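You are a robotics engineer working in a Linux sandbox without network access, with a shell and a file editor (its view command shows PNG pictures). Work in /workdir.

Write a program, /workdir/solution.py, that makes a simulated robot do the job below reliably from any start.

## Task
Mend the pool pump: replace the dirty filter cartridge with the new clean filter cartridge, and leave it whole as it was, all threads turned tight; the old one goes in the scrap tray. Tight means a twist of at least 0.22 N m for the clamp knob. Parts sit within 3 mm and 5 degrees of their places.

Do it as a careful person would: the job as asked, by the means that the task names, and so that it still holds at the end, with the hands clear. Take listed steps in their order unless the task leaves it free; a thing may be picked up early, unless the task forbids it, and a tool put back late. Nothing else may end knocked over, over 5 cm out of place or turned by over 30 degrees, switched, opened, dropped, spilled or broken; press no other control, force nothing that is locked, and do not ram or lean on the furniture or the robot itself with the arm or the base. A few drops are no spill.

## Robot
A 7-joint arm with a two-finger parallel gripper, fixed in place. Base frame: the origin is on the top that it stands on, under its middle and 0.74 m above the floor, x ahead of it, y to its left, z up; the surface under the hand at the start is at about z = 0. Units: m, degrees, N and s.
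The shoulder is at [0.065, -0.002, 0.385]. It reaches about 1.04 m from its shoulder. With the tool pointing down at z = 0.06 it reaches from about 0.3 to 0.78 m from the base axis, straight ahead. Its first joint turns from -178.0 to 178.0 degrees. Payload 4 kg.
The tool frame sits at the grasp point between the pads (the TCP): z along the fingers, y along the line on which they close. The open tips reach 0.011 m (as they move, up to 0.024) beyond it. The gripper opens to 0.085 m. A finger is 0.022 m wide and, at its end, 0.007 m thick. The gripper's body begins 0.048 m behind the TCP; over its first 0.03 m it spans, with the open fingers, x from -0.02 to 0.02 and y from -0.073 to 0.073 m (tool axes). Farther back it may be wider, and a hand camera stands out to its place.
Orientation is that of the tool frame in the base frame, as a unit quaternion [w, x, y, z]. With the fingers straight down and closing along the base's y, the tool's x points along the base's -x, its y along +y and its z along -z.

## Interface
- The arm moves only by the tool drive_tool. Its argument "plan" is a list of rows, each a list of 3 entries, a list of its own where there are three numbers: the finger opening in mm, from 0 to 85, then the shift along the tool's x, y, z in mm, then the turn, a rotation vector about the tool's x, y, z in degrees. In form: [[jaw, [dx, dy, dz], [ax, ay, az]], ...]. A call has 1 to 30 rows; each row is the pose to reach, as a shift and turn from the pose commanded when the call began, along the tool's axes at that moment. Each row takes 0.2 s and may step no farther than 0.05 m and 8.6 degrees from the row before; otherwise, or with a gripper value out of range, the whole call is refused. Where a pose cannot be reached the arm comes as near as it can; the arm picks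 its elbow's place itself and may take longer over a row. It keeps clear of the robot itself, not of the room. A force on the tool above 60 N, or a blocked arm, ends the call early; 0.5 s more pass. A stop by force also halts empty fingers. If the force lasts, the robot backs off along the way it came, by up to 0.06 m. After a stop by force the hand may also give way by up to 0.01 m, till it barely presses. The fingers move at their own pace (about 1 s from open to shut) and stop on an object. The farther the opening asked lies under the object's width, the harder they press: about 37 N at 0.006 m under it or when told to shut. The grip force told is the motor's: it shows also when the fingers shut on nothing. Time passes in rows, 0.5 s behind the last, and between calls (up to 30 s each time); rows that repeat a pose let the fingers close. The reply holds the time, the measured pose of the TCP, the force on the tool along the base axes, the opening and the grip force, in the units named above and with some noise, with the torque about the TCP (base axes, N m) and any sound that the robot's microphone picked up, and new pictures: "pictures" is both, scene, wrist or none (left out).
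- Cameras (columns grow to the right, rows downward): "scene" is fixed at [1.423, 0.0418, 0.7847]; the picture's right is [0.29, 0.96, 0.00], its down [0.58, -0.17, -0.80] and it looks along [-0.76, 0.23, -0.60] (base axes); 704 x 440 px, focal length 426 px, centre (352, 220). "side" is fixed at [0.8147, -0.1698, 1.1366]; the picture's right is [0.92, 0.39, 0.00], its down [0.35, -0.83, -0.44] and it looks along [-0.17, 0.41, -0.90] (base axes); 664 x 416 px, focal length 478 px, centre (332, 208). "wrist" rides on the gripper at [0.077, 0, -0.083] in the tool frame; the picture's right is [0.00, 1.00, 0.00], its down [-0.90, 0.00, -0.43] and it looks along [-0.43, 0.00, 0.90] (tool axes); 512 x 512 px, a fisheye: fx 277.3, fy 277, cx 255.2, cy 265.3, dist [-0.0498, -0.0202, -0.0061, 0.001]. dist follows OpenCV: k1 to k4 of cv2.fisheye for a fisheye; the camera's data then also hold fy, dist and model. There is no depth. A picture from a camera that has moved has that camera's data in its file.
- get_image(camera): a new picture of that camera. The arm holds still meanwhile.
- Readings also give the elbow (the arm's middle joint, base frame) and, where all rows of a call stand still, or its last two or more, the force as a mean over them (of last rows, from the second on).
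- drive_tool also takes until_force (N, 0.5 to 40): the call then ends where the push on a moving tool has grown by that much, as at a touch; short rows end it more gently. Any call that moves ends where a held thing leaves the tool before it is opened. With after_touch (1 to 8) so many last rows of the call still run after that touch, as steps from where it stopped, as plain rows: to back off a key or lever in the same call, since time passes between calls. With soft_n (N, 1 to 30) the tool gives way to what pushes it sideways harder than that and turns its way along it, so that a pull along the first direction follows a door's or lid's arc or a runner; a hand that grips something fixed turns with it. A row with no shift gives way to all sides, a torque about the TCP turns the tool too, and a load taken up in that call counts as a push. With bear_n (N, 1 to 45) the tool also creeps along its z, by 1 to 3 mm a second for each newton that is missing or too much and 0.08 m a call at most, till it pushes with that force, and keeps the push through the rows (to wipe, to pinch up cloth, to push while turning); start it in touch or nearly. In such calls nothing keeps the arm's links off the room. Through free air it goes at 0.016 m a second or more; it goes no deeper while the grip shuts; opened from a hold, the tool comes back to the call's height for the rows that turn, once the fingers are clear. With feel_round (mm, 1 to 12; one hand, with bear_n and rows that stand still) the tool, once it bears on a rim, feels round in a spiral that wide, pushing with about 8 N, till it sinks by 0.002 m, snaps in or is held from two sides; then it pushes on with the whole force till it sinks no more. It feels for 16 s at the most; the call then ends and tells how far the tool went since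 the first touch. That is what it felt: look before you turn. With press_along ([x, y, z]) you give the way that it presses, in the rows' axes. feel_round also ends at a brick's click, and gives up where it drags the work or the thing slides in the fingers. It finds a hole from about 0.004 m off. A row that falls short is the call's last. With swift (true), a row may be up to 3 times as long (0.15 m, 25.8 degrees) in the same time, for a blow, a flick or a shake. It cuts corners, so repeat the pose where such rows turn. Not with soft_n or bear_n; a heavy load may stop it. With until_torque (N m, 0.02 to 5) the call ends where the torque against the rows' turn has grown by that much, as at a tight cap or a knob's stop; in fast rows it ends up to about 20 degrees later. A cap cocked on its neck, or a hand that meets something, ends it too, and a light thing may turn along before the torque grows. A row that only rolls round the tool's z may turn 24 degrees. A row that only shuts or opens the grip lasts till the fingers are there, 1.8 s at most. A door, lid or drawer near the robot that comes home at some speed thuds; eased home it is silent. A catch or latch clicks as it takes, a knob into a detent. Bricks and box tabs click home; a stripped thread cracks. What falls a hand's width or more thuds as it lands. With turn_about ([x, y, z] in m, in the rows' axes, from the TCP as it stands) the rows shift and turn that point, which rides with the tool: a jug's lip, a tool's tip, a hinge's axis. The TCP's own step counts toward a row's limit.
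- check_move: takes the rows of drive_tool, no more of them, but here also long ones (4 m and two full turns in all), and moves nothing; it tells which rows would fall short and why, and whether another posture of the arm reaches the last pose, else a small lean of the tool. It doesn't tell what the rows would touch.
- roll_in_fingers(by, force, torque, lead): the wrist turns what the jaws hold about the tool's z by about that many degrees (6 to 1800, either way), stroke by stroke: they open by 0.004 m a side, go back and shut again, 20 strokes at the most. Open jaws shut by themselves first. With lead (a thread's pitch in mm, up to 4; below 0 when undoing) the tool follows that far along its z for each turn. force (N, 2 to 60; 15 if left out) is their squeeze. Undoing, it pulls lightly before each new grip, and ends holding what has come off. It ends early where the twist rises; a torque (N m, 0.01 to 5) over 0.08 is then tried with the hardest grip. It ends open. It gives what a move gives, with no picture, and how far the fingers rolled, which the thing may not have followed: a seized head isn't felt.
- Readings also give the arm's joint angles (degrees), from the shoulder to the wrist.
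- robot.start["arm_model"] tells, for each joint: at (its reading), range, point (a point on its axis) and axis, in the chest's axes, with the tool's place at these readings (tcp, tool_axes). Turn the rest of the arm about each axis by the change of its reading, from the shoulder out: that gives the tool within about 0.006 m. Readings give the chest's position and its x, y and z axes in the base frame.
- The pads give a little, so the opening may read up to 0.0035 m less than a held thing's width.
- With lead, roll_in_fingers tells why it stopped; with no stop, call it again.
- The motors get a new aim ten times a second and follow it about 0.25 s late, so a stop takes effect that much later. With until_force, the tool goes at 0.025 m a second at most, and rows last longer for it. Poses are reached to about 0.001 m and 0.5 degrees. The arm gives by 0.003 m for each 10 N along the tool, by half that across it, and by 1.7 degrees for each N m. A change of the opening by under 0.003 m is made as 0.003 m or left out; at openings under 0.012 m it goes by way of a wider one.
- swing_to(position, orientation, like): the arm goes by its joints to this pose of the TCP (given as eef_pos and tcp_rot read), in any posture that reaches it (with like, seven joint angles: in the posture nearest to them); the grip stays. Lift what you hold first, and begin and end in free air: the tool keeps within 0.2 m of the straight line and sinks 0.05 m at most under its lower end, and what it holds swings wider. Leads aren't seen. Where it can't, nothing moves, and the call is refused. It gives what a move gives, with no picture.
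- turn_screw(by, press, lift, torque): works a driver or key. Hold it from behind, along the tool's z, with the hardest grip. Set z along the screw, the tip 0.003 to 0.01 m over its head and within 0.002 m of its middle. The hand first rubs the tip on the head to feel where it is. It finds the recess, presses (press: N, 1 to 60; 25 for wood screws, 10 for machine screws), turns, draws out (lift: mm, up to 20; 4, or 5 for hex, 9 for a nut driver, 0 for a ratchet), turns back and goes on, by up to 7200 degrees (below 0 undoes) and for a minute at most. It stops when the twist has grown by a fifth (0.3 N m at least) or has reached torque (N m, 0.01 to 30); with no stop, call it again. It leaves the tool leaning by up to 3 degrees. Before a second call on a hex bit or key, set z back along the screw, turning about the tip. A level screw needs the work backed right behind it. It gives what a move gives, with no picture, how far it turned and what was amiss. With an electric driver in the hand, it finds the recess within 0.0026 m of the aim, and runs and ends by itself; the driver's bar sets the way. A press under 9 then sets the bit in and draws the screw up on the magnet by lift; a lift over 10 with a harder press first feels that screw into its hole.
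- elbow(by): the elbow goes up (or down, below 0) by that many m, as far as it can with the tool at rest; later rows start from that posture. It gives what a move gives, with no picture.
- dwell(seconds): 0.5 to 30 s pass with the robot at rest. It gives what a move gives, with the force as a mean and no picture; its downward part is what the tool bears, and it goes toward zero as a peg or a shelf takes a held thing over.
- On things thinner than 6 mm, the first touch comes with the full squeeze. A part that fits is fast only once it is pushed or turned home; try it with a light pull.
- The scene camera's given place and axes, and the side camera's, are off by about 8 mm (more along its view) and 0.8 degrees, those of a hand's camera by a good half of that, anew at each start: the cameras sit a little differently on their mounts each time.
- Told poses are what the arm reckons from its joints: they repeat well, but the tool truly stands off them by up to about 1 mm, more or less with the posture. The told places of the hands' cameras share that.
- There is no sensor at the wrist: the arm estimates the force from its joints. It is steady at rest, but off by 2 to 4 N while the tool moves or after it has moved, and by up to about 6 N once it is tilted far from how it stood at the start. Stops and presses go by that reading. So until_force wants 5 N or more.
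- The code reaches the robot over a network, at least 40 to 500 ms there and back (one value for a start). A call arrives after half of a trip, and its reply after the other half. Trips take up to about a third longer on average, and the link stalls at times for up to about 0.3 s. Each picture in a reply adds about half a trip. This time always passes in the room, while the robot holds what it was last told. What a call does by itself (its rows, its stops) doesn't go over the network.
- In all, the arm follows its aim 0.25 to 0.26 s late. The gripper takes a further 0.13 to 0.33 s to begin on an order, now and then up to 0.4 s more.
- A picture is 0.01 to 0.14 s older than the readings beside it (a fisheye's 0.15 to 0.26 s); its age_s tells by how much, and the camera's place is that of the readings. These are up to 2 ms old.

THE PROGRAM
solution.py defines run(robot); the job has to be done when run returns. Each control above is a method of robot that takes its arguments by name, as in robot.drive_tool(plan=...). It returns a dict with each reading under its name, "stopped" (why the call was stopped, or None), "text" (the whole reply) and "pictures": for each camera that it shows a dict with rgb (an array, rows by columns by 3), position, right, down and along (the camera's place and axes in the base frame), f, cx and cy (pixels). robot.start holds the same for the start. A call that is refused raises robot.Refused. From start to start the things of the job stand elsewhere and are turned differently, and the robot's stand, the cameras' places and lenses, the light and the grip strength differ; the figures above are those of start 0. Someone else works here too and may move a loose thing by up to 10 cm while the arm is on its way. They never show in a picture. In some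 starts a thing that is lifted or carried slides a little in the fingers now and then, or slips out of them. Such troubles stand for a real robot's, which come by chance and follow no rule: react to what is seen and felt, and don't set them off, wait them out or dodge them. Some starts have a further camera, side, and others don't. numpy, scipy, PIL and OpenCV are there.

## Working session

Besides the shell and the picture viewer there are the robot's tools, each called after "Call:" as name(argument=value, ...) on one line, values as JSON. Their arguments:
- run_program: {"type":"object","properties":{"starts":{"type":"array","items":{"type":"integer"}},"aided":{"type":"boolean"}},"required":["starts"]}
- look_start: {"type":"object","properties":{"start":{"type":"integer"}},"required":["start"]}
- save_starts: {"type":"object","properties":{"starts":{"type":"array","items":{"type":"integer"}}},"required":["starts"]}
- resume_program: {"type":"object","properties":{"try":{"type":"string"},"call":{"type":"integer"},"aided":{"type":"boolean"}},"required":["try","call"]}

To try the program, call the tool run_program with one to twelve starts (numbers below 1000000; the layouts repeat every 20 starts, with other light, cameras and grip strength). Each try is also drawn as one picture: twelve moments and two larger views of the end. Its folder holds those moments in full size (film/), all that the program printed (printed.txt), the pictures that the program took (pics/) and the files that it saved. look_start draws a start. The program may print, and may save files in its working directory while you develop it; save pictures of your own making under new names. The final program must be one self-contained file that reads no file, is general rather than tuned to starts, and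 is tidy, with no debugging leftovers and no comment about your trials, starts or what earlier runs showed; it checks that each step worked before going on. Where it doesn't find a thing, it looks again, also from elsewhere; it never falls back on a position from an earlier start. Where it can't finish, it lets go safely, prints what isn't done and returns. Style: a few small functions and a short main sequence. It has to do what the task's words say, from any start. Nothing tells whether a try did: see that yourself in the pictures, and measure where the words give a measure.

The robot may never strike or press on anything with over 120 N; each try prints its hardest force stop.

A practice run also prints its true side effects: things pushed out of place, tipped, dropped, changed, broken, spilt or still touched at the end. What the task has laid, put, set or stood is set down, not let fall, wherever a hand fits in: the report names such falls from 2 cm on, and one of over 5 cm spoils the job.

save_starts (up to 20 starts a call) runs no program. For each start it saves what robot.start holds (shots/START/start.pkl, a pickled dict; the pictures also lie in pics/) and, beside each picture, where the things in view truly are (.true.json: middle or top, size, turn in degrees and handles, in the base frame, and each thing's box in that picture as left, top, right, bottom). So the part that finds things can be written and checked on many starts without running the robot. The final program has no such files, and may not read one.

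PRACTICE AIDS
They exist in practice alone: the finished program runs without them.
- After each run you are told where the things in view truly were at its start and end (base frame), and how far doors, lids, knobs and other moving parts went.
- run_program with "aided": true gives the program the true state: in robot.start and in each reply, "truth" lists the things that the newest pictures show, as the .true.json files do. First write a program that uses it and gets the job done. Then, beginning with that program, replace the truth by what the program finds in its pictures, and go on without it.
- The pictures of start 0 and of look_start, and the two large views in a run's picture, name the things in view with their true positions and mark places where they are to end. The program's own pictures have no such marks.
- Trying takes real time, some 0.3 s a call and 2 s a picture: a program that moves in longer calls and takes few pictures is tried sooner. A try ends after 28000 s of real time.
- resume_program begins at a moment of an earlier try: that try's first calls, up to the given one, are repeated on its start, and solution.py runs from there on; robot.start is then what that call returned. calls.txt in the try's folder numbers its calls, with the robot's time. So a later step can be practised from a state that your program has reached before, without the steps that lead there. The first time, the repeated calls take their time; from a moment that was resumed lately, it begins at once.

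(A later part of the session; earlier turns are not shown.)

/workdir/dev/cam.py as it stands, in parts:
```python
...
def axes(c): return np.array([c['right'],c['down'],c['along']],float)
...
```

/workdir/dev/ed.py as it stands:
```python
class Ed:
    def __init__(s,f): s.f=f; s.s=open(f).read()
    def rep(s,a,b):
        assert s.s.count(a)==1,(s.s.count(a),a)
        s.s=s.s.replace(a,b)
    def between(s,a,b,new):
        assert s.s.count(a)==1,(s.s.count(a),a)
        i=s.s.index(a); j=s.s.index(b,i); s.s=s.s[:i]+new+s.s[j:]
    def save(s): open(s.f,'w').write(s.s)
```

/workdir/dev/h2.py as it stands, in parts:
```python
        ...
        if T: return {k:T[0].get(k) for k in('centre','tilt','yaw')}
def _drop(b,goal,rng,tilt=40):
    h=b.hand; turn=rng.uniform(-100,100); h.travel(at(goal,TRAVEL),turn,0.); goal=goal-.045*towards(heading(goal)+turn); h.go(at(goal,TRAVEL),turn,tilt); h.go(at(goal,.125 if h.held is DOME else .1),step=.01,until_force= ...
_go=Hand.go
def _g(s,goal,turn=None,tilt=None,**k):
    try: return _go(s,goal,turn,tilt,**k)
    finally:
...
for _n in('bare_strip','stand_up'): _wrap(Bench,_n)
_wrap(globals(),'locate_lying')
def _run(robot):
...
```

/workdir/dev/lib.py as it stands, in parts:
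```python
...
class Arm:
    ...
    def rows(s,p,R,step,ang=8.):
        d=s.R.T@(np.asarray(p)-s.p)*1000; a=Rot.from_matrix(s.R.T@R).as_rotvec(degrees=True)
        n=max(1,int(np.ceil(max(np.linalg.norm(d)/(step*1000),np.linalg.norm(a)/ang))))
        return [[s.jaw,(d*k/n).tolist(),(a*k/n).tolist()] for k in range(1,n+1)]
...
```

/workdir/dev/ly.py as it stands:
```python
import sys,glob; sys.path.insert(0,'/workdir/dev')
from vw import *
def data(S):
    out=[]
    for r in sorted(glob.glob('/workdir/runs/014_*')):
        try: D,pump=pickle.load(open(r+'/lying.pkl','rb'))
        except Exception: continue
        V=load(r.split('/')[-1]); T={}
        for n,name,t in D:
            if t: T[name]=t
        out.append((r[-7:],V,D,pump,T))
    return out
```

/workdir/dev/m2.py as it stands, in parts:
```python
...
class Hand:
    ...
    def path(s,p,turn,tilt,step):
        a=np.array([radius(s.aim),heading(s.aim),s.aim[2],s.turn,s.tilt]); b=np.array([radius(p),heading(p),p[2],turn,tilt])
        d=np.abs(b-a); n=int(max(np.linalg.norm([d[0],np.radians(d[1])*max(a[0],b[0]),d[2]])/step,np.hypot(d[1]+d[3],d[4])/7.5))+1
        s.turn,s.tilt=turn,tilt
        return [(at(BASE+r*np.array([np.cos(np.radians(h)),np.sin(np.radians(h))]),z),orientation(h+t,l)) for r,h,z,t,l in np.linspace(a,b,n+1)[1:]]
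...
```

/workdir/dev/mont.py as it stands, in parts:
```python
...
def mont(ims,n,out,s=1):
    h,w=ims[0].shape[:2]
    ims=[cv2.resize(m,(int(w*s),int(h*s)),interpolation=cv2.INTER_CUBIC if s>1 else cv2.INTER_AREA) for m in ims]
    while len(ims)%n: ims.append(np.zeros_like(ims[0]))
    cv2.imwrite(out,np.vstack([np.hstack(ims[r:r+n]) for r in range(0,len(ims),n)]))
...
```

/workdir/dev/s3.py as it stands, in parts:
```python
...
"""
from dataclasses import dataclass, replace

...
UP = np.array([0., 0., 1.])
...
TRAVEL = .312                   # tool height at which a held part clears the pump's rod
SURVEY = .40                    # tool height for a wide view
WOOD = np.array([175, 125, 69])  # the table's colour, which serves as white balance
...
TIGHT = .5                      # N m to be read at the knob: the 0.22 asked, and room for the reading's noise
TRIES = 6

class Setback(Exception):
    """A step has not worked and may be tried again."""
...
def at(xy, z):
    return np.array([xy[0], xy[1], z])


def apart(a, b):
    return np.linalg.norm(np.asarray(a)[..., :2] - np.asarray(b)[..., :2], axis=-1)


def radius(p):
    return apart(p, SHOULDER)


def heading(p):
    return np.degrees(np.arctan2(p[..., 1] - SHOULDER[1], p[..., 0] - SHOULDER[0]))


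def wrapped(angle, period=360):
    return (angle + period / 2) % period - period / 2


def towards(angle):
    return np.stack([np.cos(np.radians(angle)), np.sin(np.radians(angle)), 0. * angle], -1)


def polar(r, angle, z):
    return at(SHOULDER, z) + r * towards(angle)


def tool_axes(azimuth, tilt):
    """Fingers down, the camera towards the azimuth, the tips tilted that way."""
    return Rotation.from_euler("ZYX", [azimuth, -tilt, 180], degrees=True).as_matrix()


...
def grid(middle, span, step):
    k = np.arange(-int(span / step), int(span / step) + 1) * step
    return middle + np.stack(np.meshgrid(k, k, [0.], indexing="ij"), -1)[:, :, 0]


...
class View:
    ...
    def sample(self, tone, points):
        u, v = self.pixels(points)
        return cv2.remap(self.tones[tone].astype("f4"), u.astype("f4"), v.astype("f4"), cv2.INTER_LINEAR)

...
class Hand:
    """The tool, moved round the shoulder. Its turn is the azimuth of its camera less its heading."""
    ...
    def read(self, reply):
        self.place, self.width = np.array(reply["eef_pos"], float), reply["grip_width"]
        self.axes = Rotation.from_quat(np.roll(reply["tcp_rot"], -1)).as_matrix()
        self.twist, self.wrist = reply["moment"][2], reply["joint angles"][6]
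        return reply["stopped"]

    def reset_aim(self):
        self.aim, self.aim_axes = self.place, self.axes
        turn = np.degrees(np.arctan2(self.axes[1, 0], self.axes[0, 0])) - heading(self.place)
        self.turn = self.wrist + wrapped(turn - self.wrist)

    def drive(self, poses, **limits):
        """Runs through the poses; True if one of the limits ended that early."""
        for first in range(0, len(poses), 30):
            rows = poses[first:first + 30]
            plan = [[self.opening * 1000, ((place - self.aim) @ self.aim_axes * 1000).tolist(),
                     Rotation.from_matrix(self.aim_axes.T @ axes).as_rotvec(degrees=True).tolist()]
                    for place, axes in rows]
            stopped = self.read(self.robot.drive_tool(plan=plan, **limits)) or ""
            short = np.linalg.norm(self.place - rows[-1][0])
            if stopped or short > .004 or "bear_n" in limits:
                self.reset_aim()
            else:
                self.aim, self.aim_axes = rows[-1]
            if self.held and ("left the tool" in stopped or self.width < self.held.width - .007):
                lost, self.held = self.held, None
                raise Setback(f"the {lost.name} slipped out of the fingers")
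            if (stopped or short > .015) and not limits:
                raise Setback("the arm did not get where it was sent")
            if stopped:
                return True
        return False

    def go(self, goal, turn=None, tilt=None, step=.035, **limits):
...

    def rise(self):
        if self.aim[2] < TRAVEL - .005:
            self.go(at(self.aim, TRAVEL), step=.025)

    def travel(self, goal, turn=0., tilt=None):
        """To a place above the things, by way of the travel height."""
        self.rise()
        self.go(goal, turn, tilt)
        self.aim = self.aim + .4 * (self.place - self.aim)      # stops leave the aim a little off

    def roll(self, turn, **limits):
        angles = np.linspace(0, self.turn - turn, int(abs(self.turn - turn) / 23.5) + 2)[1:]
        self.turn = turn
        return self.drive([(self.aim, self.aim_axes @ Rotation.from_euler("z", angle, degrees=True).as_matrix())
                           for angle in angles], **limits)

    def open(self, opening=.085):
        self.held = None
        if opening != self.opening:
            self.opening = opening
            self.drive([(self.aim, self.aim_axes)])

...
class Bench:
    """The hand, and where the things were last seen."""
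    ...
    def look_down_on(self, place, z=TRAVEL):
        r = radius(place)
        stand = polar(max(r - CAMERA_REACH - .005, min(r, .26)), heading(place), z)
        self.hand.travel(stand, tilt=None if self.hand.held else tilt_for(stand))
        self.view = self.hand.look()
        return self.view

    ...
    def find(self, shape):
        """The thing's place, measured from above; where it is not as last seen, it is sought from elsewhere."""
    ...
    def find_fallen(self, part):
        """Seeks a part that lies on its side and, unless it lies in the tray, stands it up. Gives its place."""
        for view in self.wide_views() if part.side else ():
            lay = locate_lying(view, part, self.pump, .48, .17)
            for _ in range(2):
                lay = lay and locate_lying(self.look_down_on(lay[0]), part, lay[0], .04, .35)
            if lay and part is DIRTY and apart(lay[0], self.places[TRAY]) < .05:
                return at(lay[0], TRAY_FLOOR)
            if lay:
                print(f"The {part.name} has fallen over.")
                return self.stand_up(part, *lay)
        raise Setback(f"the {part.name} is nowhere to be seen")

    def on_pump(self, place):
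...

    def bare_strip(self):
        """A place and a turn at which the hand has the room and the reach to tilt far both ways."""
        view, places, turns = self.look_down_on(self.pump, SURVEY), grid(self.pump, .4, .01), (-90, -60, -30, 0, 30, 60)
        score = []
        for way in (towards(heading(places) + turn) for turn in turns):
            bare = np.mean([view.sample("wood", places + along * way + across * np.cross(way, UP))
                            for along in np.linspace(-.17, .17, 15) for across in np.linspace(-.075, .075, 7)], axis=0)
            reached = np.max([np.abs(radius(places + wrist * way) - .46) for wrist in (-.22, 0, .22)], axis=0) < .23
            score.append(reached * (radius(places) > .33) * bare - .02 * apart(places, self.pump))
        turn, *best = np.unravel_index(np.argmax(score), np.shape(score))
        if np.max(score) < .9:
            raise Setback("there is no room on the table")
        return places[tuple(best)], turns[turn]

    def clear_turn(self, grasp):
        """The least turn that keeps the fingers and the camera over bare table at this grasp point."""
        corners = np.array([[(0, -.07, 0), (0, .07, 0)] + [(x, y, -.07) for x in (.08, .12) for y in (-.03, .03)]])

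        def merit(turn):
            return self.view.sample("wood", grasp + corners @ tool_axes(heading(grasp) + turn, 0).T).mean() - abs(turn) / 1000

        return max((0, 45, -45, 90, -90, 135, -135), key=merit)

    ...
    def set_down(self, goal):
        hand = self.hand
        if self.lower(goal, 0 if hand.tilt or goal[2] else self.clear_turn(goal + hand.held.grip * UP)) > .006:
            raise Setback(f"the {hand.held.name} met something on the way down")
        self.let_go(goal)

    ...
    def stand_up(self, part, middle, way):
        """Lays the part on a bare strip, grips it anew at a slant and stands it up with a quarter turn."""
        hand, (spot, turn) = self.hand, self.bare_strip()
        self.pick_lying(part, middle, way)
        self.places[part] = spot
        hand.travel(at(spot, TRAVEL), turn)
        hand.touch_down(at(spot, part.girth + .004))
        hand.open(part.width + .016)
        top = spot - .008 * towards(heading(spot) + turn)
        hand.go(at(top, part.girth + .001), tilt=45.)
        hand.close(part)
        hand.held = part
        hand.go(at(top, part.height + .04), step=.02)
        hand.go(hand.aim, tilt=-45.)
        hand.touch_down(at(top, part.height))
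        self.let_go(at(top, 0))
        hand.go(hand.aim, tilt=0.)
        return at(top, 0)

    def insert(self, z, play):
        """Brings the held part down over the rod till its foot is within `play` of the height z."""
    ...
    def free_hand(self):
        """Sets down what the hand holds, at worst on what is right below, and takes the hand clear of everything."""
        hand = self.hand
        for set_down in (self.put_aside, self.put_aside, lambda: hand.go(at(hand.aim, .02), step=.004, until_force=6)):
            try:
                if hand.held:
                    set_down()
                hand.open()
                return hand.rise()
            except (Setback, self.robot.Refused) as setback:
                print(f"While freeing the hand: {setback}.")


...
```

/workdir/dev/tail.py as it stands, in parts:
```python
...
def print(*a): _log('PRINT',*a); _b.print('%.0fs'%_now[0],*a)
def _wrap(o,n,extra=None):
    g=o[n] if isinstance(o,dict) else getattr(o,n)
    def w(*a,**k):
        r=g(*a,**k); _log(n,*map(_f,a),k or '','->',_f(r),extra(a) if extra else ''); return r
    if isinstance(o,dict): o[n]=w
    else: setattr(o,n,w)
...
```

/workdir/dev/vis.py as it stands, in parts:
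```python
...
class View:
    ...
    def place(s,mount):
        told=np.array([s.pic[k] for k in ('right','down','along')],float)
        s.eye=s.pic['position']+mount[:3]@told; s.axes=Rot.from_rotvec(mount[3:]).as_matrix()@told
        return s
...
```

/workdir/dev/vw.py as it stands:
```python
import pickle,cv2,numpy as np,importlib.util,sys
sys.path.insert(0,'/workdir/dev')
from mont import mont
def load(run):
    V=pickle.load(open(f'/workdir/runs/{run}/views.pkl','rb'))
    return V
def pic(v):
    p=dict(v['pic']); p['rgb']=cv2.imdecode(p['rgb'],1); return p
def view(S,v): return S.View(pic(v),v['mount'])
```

```bash
cd /workdir && grep -v "fit v" runs/015_start22/trace.txt | cut -c1-200 | awk '$1>445 && $1<495'; echo; grep -v "fit v" runs/015_start22/trace.txt | cut -c1-200 | awk '$1>554'; echo; awk '$1>113 && $1<128' runs/015_start1/trace.txt | cut -c1-200; grep -il "moved\|someone" runs/012*/*.txt | head; sed -n 1,5p runs/015_start1/calls.txt; ls runs/015_start1 runs/015_start1/pics | head -30
```

```text
 447.9 locate_lying v56 filter dome [ 290.6 -180.2   45. ] 0.04 0.35  -> ([ 289.6 -181.2   45. ],100) 
 447.9 PRINT The filter dome has fallen over.
 451.0   go [396.3 -71.2 400. ] turn 0 tilt 0 err [0.3 0.7 0.5] ang 0.4 [-3.0, 6.0, 10.0, 101.4, -1.0, 73.0, 1.2] w 85.1
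 452.1 bare_strip   -> ([546.6 221.8   0. ],-60) 
 453.9 open  0.057  -> None w 57.2 Mz 0.14
 456.6   go [ 281.  -132.5  312. ] turn -49 tilt 0 err [-0.1 -0.3 -0.2] ang 0.5 [-11.8, -0.1, 20.3, 125.9, -0.6, 54.3, -47.6] w 57.2
 464.4 open  0.022  -> None w 37.6 Mz 0.17
 479.1 STOP stopped in row 8: the force on the tool changed by as much as was aske [0.5459, 0.2237, 0.0484] [-1.4, -1.5, 1.5]
 480.5 open  0.053  -> None w 53.7 Mz 0.22
 482.7   go [540.  226.4  46. ] turn -60 tilt 45 err [-0.1 -0.4  0.2] ang 0.5 [79.2, 75.3, 47.7, 101.2, -4.3, 16.6, -91.8] w 53.7
 484.1 open  0.022  -> None w 38.1 Mz 0.18
 485.6 STOP stopped in row 5: the held thing left the tool; the commanded pose is  [0.5401, 0.2263, 0.1308] [1.4, -0.8, 1.3]
 485.6   go [540.  226.4 155. ] turn -60 tilt 45 err [  0.1  -0.1 -24.2] ang 0.0 [80.8, 64.8, 51.6, 104.2, -1.2, 21.6, -87.0] w 22.4
 485.6 PRINT the filter dome slipped out of the fingers
 487.4 open   -> None w 85.1 Mz 0.25
 489.8   go [540.1 226.3 312. ] turn -60 tilt 45 err [ 0.   0.  -0.1] ang 0.3 [86.6, 44.8, 61.9, 100.7, 6.4, 38.9, -78.1] w 85.1
 492.8   go [471.9 187.8 312. ] turn 0 tilt 0 err [-0.  -0.1  0. ] ang 0.2 [37.4, 24.9, 19.0, 93.7, -8.9, 62.9, 8.3] w 85.1
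 494.0 locate v58 filter dome [546.6 221.8   0. ] 0.13  -> None 

 557.1   go [396.3 -71.2 400. ] turn 0 tilt 0 err [-0.5 -0.3  0.1] ang 0.3 [20.5, 5.8, 36.6, 102.5, -3.7, 72.7, 4.9] w 85.1
 558.3 bare_strip   -> ([ 496.6 -418.2    0. ],-90) 
 560.0 open  0.057  -> None w 57.2 Mz 0.16
 563.1   go [523.5 178.5 312. ] turn -55 tilt 0 err [ 0.8  0.1 -0.2] ang 0.2 [40.9, 32.1, 32.3, 84.8, -17.5, 68.3, -40.1] w 57.2
 571.6 open  0.022  -> None w 37.6 Mz 0.18
 585.4 STOP stopped in row 8: the force on the tool changed by as much as was aske [0.4964, -0.4183, 0.0492] [-0.2, -0.7, 2.3]
 586.6 open  0.053  -> None w 53.7 Mz 0.18
 589.4   go [ 502.1 -412.4   46. ] turn -90 tilt 45 err [-1.  -0.3  0. ] ang 0.3 [-0.5, 90.5, 66.9, 56.6, -28.9, 68.1, -96.2] w 53.7
 590.9 open  0.022  -> None w 37.6 Mz 0.44
 592.9   go [ 502.1 -412.4  155. ] turn -90 tilt 45 err [-1.1  0.6 -0.1] ang 0.1 [1.2, 80.8, 70.3, 60.5, -25.6, 72.6, -90.0] w 37.6
 596.1   go [ 502.1 -412.4  155. ] turn -90 tilt -45 err [-0.2 -0.1  0.1] ang 0.2 [-51.5, 68.0, 27.9, 59.6, -65.0, 89.6, -43.2] w 37.6
 597.1   go [ 502.1 -412.4  140. ] turn -90 tilt -45 err [-1.1 -0.2 -0.3] ang 0.2 [-51.7, 69.3, 27.6, 59.6, -65.2, 88.5, -42.4] w 37.6
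 599.4 STOP stopped in row 8: the force on the tool changed by as much as was aske [0.5016, -0.4125, 0.1183] [1.8, -1.1, 0.5]
 599.4   go [ 502.1 -412.4  109. ] turn -90 tilt -45 err [-0.5 -0.1  9.3] ang 0.0 [-52.1, 71.3, 26.7, 59.4, -65.7, 87.1, -41.1] w 36.7
 600.9 open  0.062  -> None w 62.0 Mz 0.18
 603.1   go [ 501.6 -412.5  312. ] turn -90 tilt -45 err [-0.5 -0.3 -0.3] ang 0.2 [-52.0, 56.6, 28.8, 53.3, -61.7, 101.0, -55.8] w 62.0
 605.3   go [ 501.6 -412.5  312. ] turn -90 tilt 0 err [ 0.  -0.3  0.1] ang 0.2 [-24.0, 49.7, 47.4, 57.7, -34.4, 85.0, -70.0] w 62.0
 605.3 stand_up  filter dome [564.6 150.8  45. ] 146  -> [ 502.1 -412.4    0. ] 
 605.3 PRINT found [ 502.1 -412.4    0. ] {'centre': [0.502, -0.411, 0.058], 'tilt': 0, 'yaw': 105.0}

 113.6 bare_strip   -> ([ 392.9 -234.     0. ],-30) 
 115.1 open  0.073  -> None w 73.3 Mz -0.18
 117.6   go [549.3   9.2 312. ] turn -19 tilt 0 err [0.4 0.1 0.1] ang 0.3 [5.0, 28.8, 6.4, 86.1, -3.4, 65.1, -15.9] w 73.3
 125.4 open  0.038  -> None w 38.4 Mz -0.02
 125.4 PRINT the fingers did not close on the clean cartridge
 127.0 open   -> None w 84.8 Mz -0.01
runs/012_start35/printed.txt
runs/012_start35/trace.txt
runs/012_start37/printed.txt
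runs/012_start37/trace.txt
runs/012_start48/printed.txt
runs/012_start48/trace.txt
1 0.0 s get_image
2 0.1 s get_image
3 6.0 s drive_tool
4 7.1 s dwell
5 7.1 s get_image
runs/015_start1:
calls.txt
film
film.png
pics
printed.txt
solution.py
trace.txt
views.pkl

runs/015_start1/pics:
000_scene.json
000_scene.png
000_side.json
000_side.png
000_wrist.json
000_wrist.png
001_wrist.json
001_wrist.png
002_scene.json
002_scene.png
006_wrist.json
006_wrist.png
009_wrist.json
009_wrist.png
013_wrist.json
013_wrist.png
017_wrist.json
017_wrist.png
020_wrist.json
```

```bash
cd /workdir && cat > dev/h3.py <<'E'

_r0=Hand.read
def _r1(s,o): s.J=o['joint angles']; return _r0(s,o)
Hand.read=_r1
def _rows(h,poses):
    return [[85,((p-h.aim)@h.aim_axes*1000).tolist(),Rotation.from_matrix(h.aim_axes.T@a).as_rotvec(degrees=True).tolist()] for p,a in poses]
def _run(robot):
    b=Bench(robot); h=b.hand; out=[]
    print(robot.start['arm_model'])
    for r in(.35,.4,.45,.5,.55,.6,.65):
        h.travel(polar(r,10,TRAVEL),0.,0.)
        for turn in range(-180,180,15):
            az=10+turn
            poses=[(polar(r,10,z),tool_axes(10+t,tl)) for z,t,tl in((TRAVEL,turn/2,0),(TRAVEL,turn,0),(.03,turn,0),(.03,turn,45),(.155,turn,45),(.155,turn,0),(.155,turn,-45),(.09,turn,-45),(.2,turn,-45),(.2,turn,0))]
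            o=robot.check_move(plan=_rows(h,poses))
            out.append('%.2f %d %s'%(r,turn,{k:v for k,v in o.items() if k!='pictures'}))
    open('scan.txt','w').write('\n'.join(out))
E
cat dev/s3.py dev/tail.py dev/h3.py > solution.py
```

```text
(no output)
```

Call:
run_program(starts=[1], aided=true)

```text
start 1: the program ran to its end; ended at 21 s after 176 calls; force stops 0; side effects: none; picture: runs/016_start1/film.png
truly, at the start (base frame, m): clean filter cartridge middle [0.749, -0.273, 0.048], turned 111.0 degrees; filter dome middle [0.513, -0.124, 0.103], turned -45.0 degrees; clamp knob middle [0.513, -0.124, 0.172], turned -45.0 degrees; dirty filter cartridge middle [0.513, -0.124, 0.078], turned -45.0 degrees; scrap dish top [0.329, 0.06, 0.004], turned -45.0 degrees
truly, at the end (base frame, m): clean filter cartridge middle [0.749, -0.273, 0.048], turned 111.0 degrees; filter dome middle [0.513, -0.124, 0.103], turned -45.0 degrees; clamp knob middle [0.513, -0.124, 0.172], turned -45.0 degrees; dirty filter cartridge middle [0.513, -0.124, 0.078], turned -45.0 degrees; scrap dish top [0.329, 0.06, 0.004], turned -45.0 degrees; pool pump middle [0.551, -0.161, 0.086], turned -45.0 degrees; leaflet middle [0.966, -0.159, 0.133], turned -49.0 degrees
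0s {'at': [13.48, 27.14, -26.79, 67.57, 11.88, 87.83, 141.85], 'range': [[-175.0, 175.0], [-126.0, 126.0], [-175.0, 175.0], [2.0, 145.0], [-175.0, 175.0], [-117.0, 117.0], [-175.0, 175.0]], 'point': [[0.06, 0.0, -0.1283], [0.0613, -0.0052, 0.0], [0.1561, 0.0109, 0.1873], [0.2456, 0.0382, 0.3758], [0.4056, 0.1718, 0.3694], [0.4888, 0.2372, 0.3655], [0.4888, 0.2375, 0.198]], 'axis': [[0.0, 0.0, 1.0], [-0.2331, 0.9725, 0.0], [-0.4436, -0.1063, -0.8899], [-0.5981, 0.7746, 0.2056], [-0.7862, -0.6169, 0.0369], [-0.6173, 0.7867, -0.0001], [-0.0008, -0.0005, 1.0]], 'slides': [False, False, False, False, False, False, False], 'tcp': [0.4889, 0.2375, 0.056], 'tool_axes': [[-1.0, 0.0005, -0.0008], [0.0005, 1.0, 0.0005], [0.0008, 0.0005, -1.0]]}
end 19s feels 0
```

```bash
cd /workdir && sed -n '1p;2p;13p' runs/016_start1/scan.txt | cut -c1-900; python3 - <<'E'
import re,ast
L=open('/workdir/runs/016_start1/scan.txt').read().split('\n')
from collections import Counter
print(Counter(re.sub(r'[-\d.]+','#',l.split(' ',2)[2])[:260] for l in L).most_common(8))
E
```

```text
0.35 -180 {'stopped': None, 'text': 'would fall short: row 7, 8, 9, 10 (row 7: joint 4 at its end (1 is at the shoulder); short by 0.0 m and 35.0 degrees; another posture of the arm reaches the last pose)', 'would fall short': 'row 7, 8, 9, 10 (row 7: joint 4 at its end (1 is at the shoulder); short by 0.0 m and 35.0 degrees; another posture of the arm reaches the last pose)', 'truth': [{'name': 'clean filter cartridge', 'centre': [0.749, -0.273, 0.048], 'size': [0.054, 0.054, 0.095], 'yaw': 111.0, 'tilt': 0, 'foot_top_z': [0.0, 0.095]}, {'name': 'filter dome', 'centre': [0.513, -0.124, 0.103], 'size': [0.09, 0.09, 0.115], 'yaw': -45.0, 'tilt': 0, 'foot_top_z': [0.045, 0.16], 'handles': [[0.513, -0.124, 0.148]]}, {'name':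 'clamp knob', 'centre': [0.513, -0.124, 0.172], 'size': [0.046, 0.046, 0.024], 'yaw': -45.0, 'tilt': 0, 'foot_top_z': [0.16, 0.184]}, {'name': 'dirty filter cartridge',
0.35 -165 {'stopped': None, 'text': 'would fall short: row 7, 8, 9, 10 (row 7: joint 4 at its end (1 is at the shoulder); short by 0.0 m and 28.0 degrees; another posture of the arm reaches the last pose)', 'would fall short': 'row 7, 8, 9, 10 (row 7: joint 4 at its end (1 is at the shoulder); short by 0.0 m and 28.0 degrees; another posture of the arm reaches the last pose)', 'truth': [{'name': 'clean filter cartridge', 'centre': [0.749, -0.273, 0.048], 'size': [0.054, 0.054, 0.095], 'yaw': 111.0, 'tilt': 0, 'foot_top_z': [0.0, 0.095]}, {'name': 'filter dome', 'centre': [0.513, -0.124, 0.103], 'size': [0.09, 0.09, 0.115], 'yaw': -45.0, 'tilt': 0, 'foot_top_z': [0.045, 0.16], 'handles': [[0.513, -0.124, 0.148]]}, {'name': 'clamp knob', 'centre': [0.513, -0.124, 0.172], 'size': [0.046, 0.046, 0.024], 'yaw': -45.0, 'tilt': 0, 'foot_top_z': [0.16, 0.184]}, {'name': 'dirty filter cartridge',
0.35 0 {'stopped': None, 'text': 'would fall short: row 4, 5, 6 (row 4: joint 4 at its end (1 is at the shoulder); short by 0.0 m and 22.0 degrees; another posture of the arm reaches the last pose)', 'would fall short': 'row 4, 5, 6 (row 4: joint 4 at its end (1 is at the shoulder); short by 0.0 m and 22.0 degrees; another posture of the arm reaches the last pose)', 'truth': [{'name': 'clean filter cartridge', 'centre': [0.749, -0.273, 0.048], 'size': [0.054, 0.054, 0.095], 'yaw': 111.0, 'tilt': 0, 'foot_top_z': [0.0, 0.095]}, {'name': 'filter dome', 'centre': [0.513, -0.124, 0.103], 'size': [0.09, 0.09, 0.115], 'yaw': -45.0, 'tilt': 0, 'foot_top_z': [0.045, 0.16], 'handles': [[0.513, -0.124, 0.148]]}, {'name': 'clamp knob',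 'centre': [0.513, -0.124, 0.172], 'size': [0.046, 0.046, 0.024], 'yaw': -45.0, 'tilt': 0, 'foot_top_z': [0.16, 0.184]}, {'name': 'dirty filter cartridge', 'centre': 
[("{'stopped': None, 'text': 'every row is in reach', 'every row is in reach': '', 'truth': [{'name': 'clean filter cartridge', 'centre': [#, #, #], 'size': [#, #, #], 'yaw': #, 'tilt': #, 'foot_top_z': [#, #]}, {'name': 'filter dome', 'centre': [#, #, #], 'size'", 98), ("{'stopped': None, 'text': 'would fall short: row #, #, #, # (row #: joint # at its end (# is at the shoulder); short by # m and # degrees; another posture of the arm reaches the last pose)', 'would fall short': 'row #, #, #, # (row #: joint # at its end (# is ", 25), ("{'stopped': None, 'text': 'would fall short: row #, #, # (row #: joint # at its end (# is at the shoulder); short by # m and # degrees; another posture of the arm reaches the last pose)', 'would fall short': 'row #, #, # (row #: joint # at its end (# is at the", 21), ("{'stopped': None, 'text': 'would fall short: row #, # (row #: joint # at its end (# is at the shoulder); short by # m and # degrees; another posture of the arm reaches the last pose)', 'would fall short': 'row #, # (row #: joint # at its end (# is at the shoul", 6), ("{'stopped': None, 'text': 'would fall short: row # (row #: joint # at its end (# is at the shoulder); short by # m and # degrees; another posture of the arm reaches the last pose)', 'would fall short': 'row # (row #: joint # at its end (# is at the shoulder); ", 6), ("{'stopped': None, 'text': 'would fall short: row #, # (row #: joint #, # at its end (# is at the shoulder); short by # m and # degrees; another posture of the arm reaches the last pose)', 'would fall short': 'row #, # (row #: joint #, # at its end (# is at the", 4), ("{'stopped': None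, 'text': 'would fall short: row #, #, # (row #: joint #, # at its end (# is at the shoulder); short by # m and # degrees; another posture of the arm reaches the last pose)', 'would fall short': 'row #, #, # (row #: joint #, # at its end (# is ", 3), ("{'stopped': None, 'text': 'would fall short: row #, #, #, # (row #: the arm is stretched; short by # m and # degrees; another posture of the arm reaches the last pose)', 'would fall short': 'row #, #, #, # (row #: the arm is stretched; short by # m and # degre", 2)]
```

```bash
cd /workdir && python3 - <<'E'
import re,ast
L=open('/workdir/runs/016_start1/scan.txt').read().split('\n')
print('     '+''.join('%6d'%t for t in range(-180,180,15)))
row={}
for l in L:
    r,t,d=l.split(' ',2); x=ast.literal_eval(d)['text']
    m=re.search(r'\(row (\d+): (joint ([\d, ]+?) at|the arm is st|.)',x)
    row.setdefault(r,[]).append('.' if not m else 'r%s:%s'%(m[1],(m[3] or 'S').replace(', ','')))
for r,v in row.items(): print(r,' '+''.join('%6s'%s for s in v))
E
```

```text
       -180  -165  -150  -135  -120  -105   -90   -75   -60   -45   -30   -15     0    15    30    45    60    75    90   105   120   135   150   165
0.35    r7:4  r7:4  r7:4     .     .     .     .     .     .     . r5:46  r4:4  r4:4  r4:4 r5:24     .     .     .     .     .     .     .  r7:4  r7:4
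0.40    r7:4  r7:4     .     .     .     .     .     .     .     .     .  r5:4  r4:4  r5:4     .     .     .     .     .     .     .     .     .  r7:4
0.45   r7:47     .     .     .     .     .     .     .     .     .     .     .  r5:4     .     .     .     .     .     .     .     .     .     .     .
0.50   r5:67     .     .     .     .     .     .     .     .     .     .  r9:6  r9:6  r9:6     .     .     .     .     .     .     .     .     .     .
0.55    r4:7 r4:46 r4:46     .     .     .     .     .     .     .  r7:6  r7:6  r7:6  r7:6  r7:6     .     .     .     .     .     .     . r4:46  r4:S
0.60    r4:7  r4:4  r4:4  r4:4  r4:4     .     .     .     .  r7:6  r7:6  r7:6  r7:6  r7:6  r7:6  r7:6     .     .     .     .  r4:4  r4:4  r4:4  r4:4
0.65   r4:47  r4:4  r4:4  r4:4  r4:4  r4:4     .  r8:4  r7:4  r7:4  r7:S  r7:4  r7:4  r7:4  r7:S  r7:4  r7:4  r8:4     .  r4:4  r4:4  r4:4  r4:4  r4:4
```

```bash
cd /workdir && cat > /tmp/e.py <<'E'
import sys; sys.path.insert(0,'/workdir/dev')
from ed import Ed
e=Ed('/workdir/dev/s3.py')
e.rep("from dataclasses import","from contextlib import suppress\nfrom dataclasses import")
e.rep("TRIES = 6","TRIES = 8")
e.rep('''            short = np.linalg.norm(self.place - rows[-1][0])
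''','''            askew = np.degrees(Rotation.from_matrix(self.axes.T @ rows[-1][1]).magnitude())
            short = max(np.linalg.norm(self.place - rows[-1][0]), askew * .001)
''')
e.rep('''    def rise(self):
        if self.aim[2] < TRAVEL - .005:
            self.go(at(self.aim, TRAVEL), step=.025)
''','''    def to_height(self, z, step=.025, **limits):
        heights = np.linspace(self.aim[2], z, int(abs(z - self.aim[2]) / step) + 2)[1:]
        return self.drive([(at(self.aim, height), self.aim_axes) for height in heights], **limits)

    def rise(self):
        if self.aim[2] < TRAVEL - .005:
            self.to_height(TRAVEL)

    def unwind(self):
        """Takes the hand up and the arm into its usual posture: elbow up, fingers down, wrist in mid range."""
        with suppress(Setback):
            self.rise()
        angle = heading(self.place)
        self.read(self.robot.swing_to(position=polar(np.clip(radius(self.place), .35, .6), angle, SURVEY).tolist(),
                                      orientation=np.roll(Rotation.from_matrix(tool_axes(angle, 0)).as_quat(), 1).tolist(),
                                      like=[float(angle), 15, 0, 90, 0, 75, 0]))
        self.tilt = 0.
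        self.reset_aim()
''')
e.rep("lambda: hand.go(at(hand.aim, .02), step=.004, until_force=6)","lambda: hand.to_height(.02, .004, until_force=6)")
e.rep("                return hand.rise()\n","                return hand.unwind()\n")
e.rep('''                print(f"The {part.name} has fallen over.")
                return self.stand_up(part, *lay)
''','''                self.stand_up(part, *lay)
                raise Setback(f"the {part.name} had fallen over")
''')
e.rep('''"""Seeks a part that lies on its side and, unless it lies in the tray, stands it up. Gives its place."""''',
'''"""Seeks a part that lies on its side and stands it up. The dirty cartridge may stay lying in the tray."""''')
e.between('    def bare_strip(self):','    def clear_turn','''    def bare_strip(self):
        """A place and a turn at which the hand has the room and the reach to tilt far both ways."""
        view, places, turns = self.look_down_on(self.pump, SURVEY), grid(self.pump, .4, .01), (-70, -50, 50, 70, 90)

        def share(tone, way, length):
            return np.mean([view.sample(tone, places + along * way + across * np.cross(way, UP))
                            for along in np.linspace(-length, length, 15) for across in np.linspace(-.075, .075, 7)], axis=0)

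        def merit(way):
            wrists = np.max([radius(places + side * .22 * way) for side in (-1, 1)], axis=0)
            reached = (radius(places) > .35) & (wrists < .68)
            return reached * share("wood", way, .17) - .3 * share("pale", way, .3) - .02 * apart(places, self.pump)

        score = np.array([merit(towards(heading(places) + turn)) for turn in turns])
        turn, *best = np.unravel_index(score.argmax(), score.shape)
        if score.max() < .85:
            raise Setback("there is no room on the table")
        return places[tuple(best)], turns[turn]

''')
e.rep('''        hand.go(at(top, part.height + .04), step=.02)
''','''        hand.to_height(part.height + .04)
''')
e.rep('''        hand.go(hand.aim, tilt=0.)
        return at(top, 0)
''','''        hand.go(hand.aim, tilt=0.)
''')
e.save()
e=Ed('/workdir/dev/h2.py')
e.between('def _drop(','_go=Hand.go','''def _drop(b,goal,rng,tilt=40):
    h=b.hand; part=h.held; b.set_down(goal); a=rng.uniform(-180,180); h.open(0.02)
    a=max(a+np.arange(0,360,120),key=lambda a:b.view.sample('wood',(goal+np.linspace(-.08,.2,20)[:,None]*towards(a))[None]).mean()>.95)
    s=goal-.065*towards(a); h.travel(at(s,TRAVEL),wrapped(a+180-heading(s),180),0.); h.go(at(s,part.height+.004)); h.go(at(goal+.04*towards(a),part.height+.004),step=.012,until_force=25); h.rise(); h.robot.dwell(seconds=3); h.open()
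''')
e.rep("for _ in range(2):\n            try: p=b.find(part); print","for _ in range(4):\n            try: p=b.find(part); print")
e.rep("_wrap(globals(),'locate_lying')","_wrap(globals(),'locate_lying'); _wrap(Hand,'unwind',lambda a:a[0].J)")
e.save()
E
python3 /tmp/e.py; cat > /tmp/a.py <<'E'
import sys; sys.path.insert(0,'/workdir/dev')
import s3 as S, numpy as np, glob
from ly import *
import re
ims=[]
for run in sorted(glob.glob('/workdir/runs/014_*'))+sorted(glob.glob('/workdir/runs/015_*')):
    V=load(run.split('/')[-1]); t=open(run+'/trace.txt').read(); m=re.search(r'mount_error.*\[([^\]]*)\]\)',t)
    pump=np.array(list(map(float,m[1].split())))*(1e-3,1e-3,0)
    c=[v for v in V[6:] if abs(v['pic']['position'][2]-.483)<.01 and S.apart(v['pic']['position'],pump)<.02]
    if not c: continue
    v=view(S,c[-1]); b=S.Bench.__new__(S.Bench); b.pump=pump; b.look_down_on=lambda *a:v
    P=S.grid(pump,.5,.003); im=np.clip(v.sample('rgb',P)*S.WOOD.mean(),0,255).astype('u1')[...,::-1].copy()
    try:
        spot,turn=b.bare_strip(); w=S.towards(S.heading(spot)+turn); al=(P-spot)@w; ac=abs((P-spot)@np.cross(w,S.UP))
        im[(abs(al)<.17)&(ac<.075),1]=255; im[(abs(abs(al)-.3)<.002)&(ac<.075)]=255
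    except S.Setback: print(run,'none')
    ims.append(im[::-1,::-1])
mont(ims,4,'v/m.jpg',1.)
E
python3 /tmp/a.py
```

```text
(no output)
```

View /workdir/v/m.jpg

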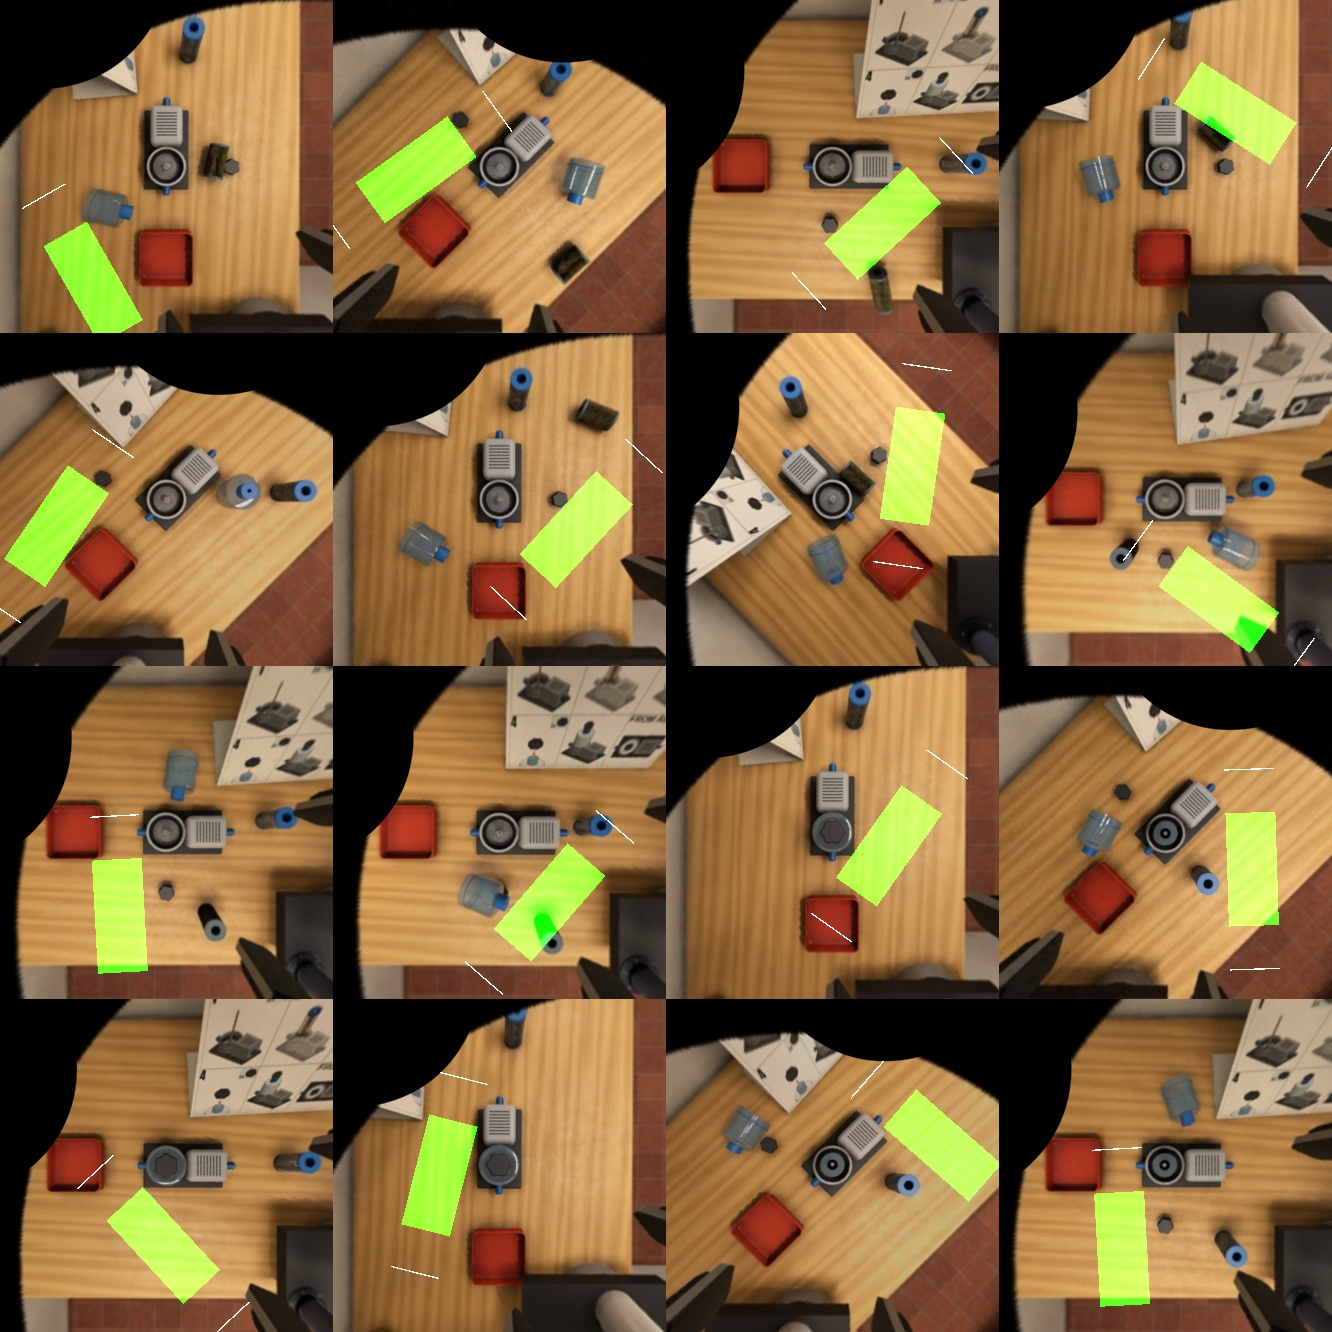

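```bash
cd /workdir && cat dev/s3.py dev/tail.py dev/h2.py > solution.py; python3 -c "import solution"
```

```text
(no output)
```

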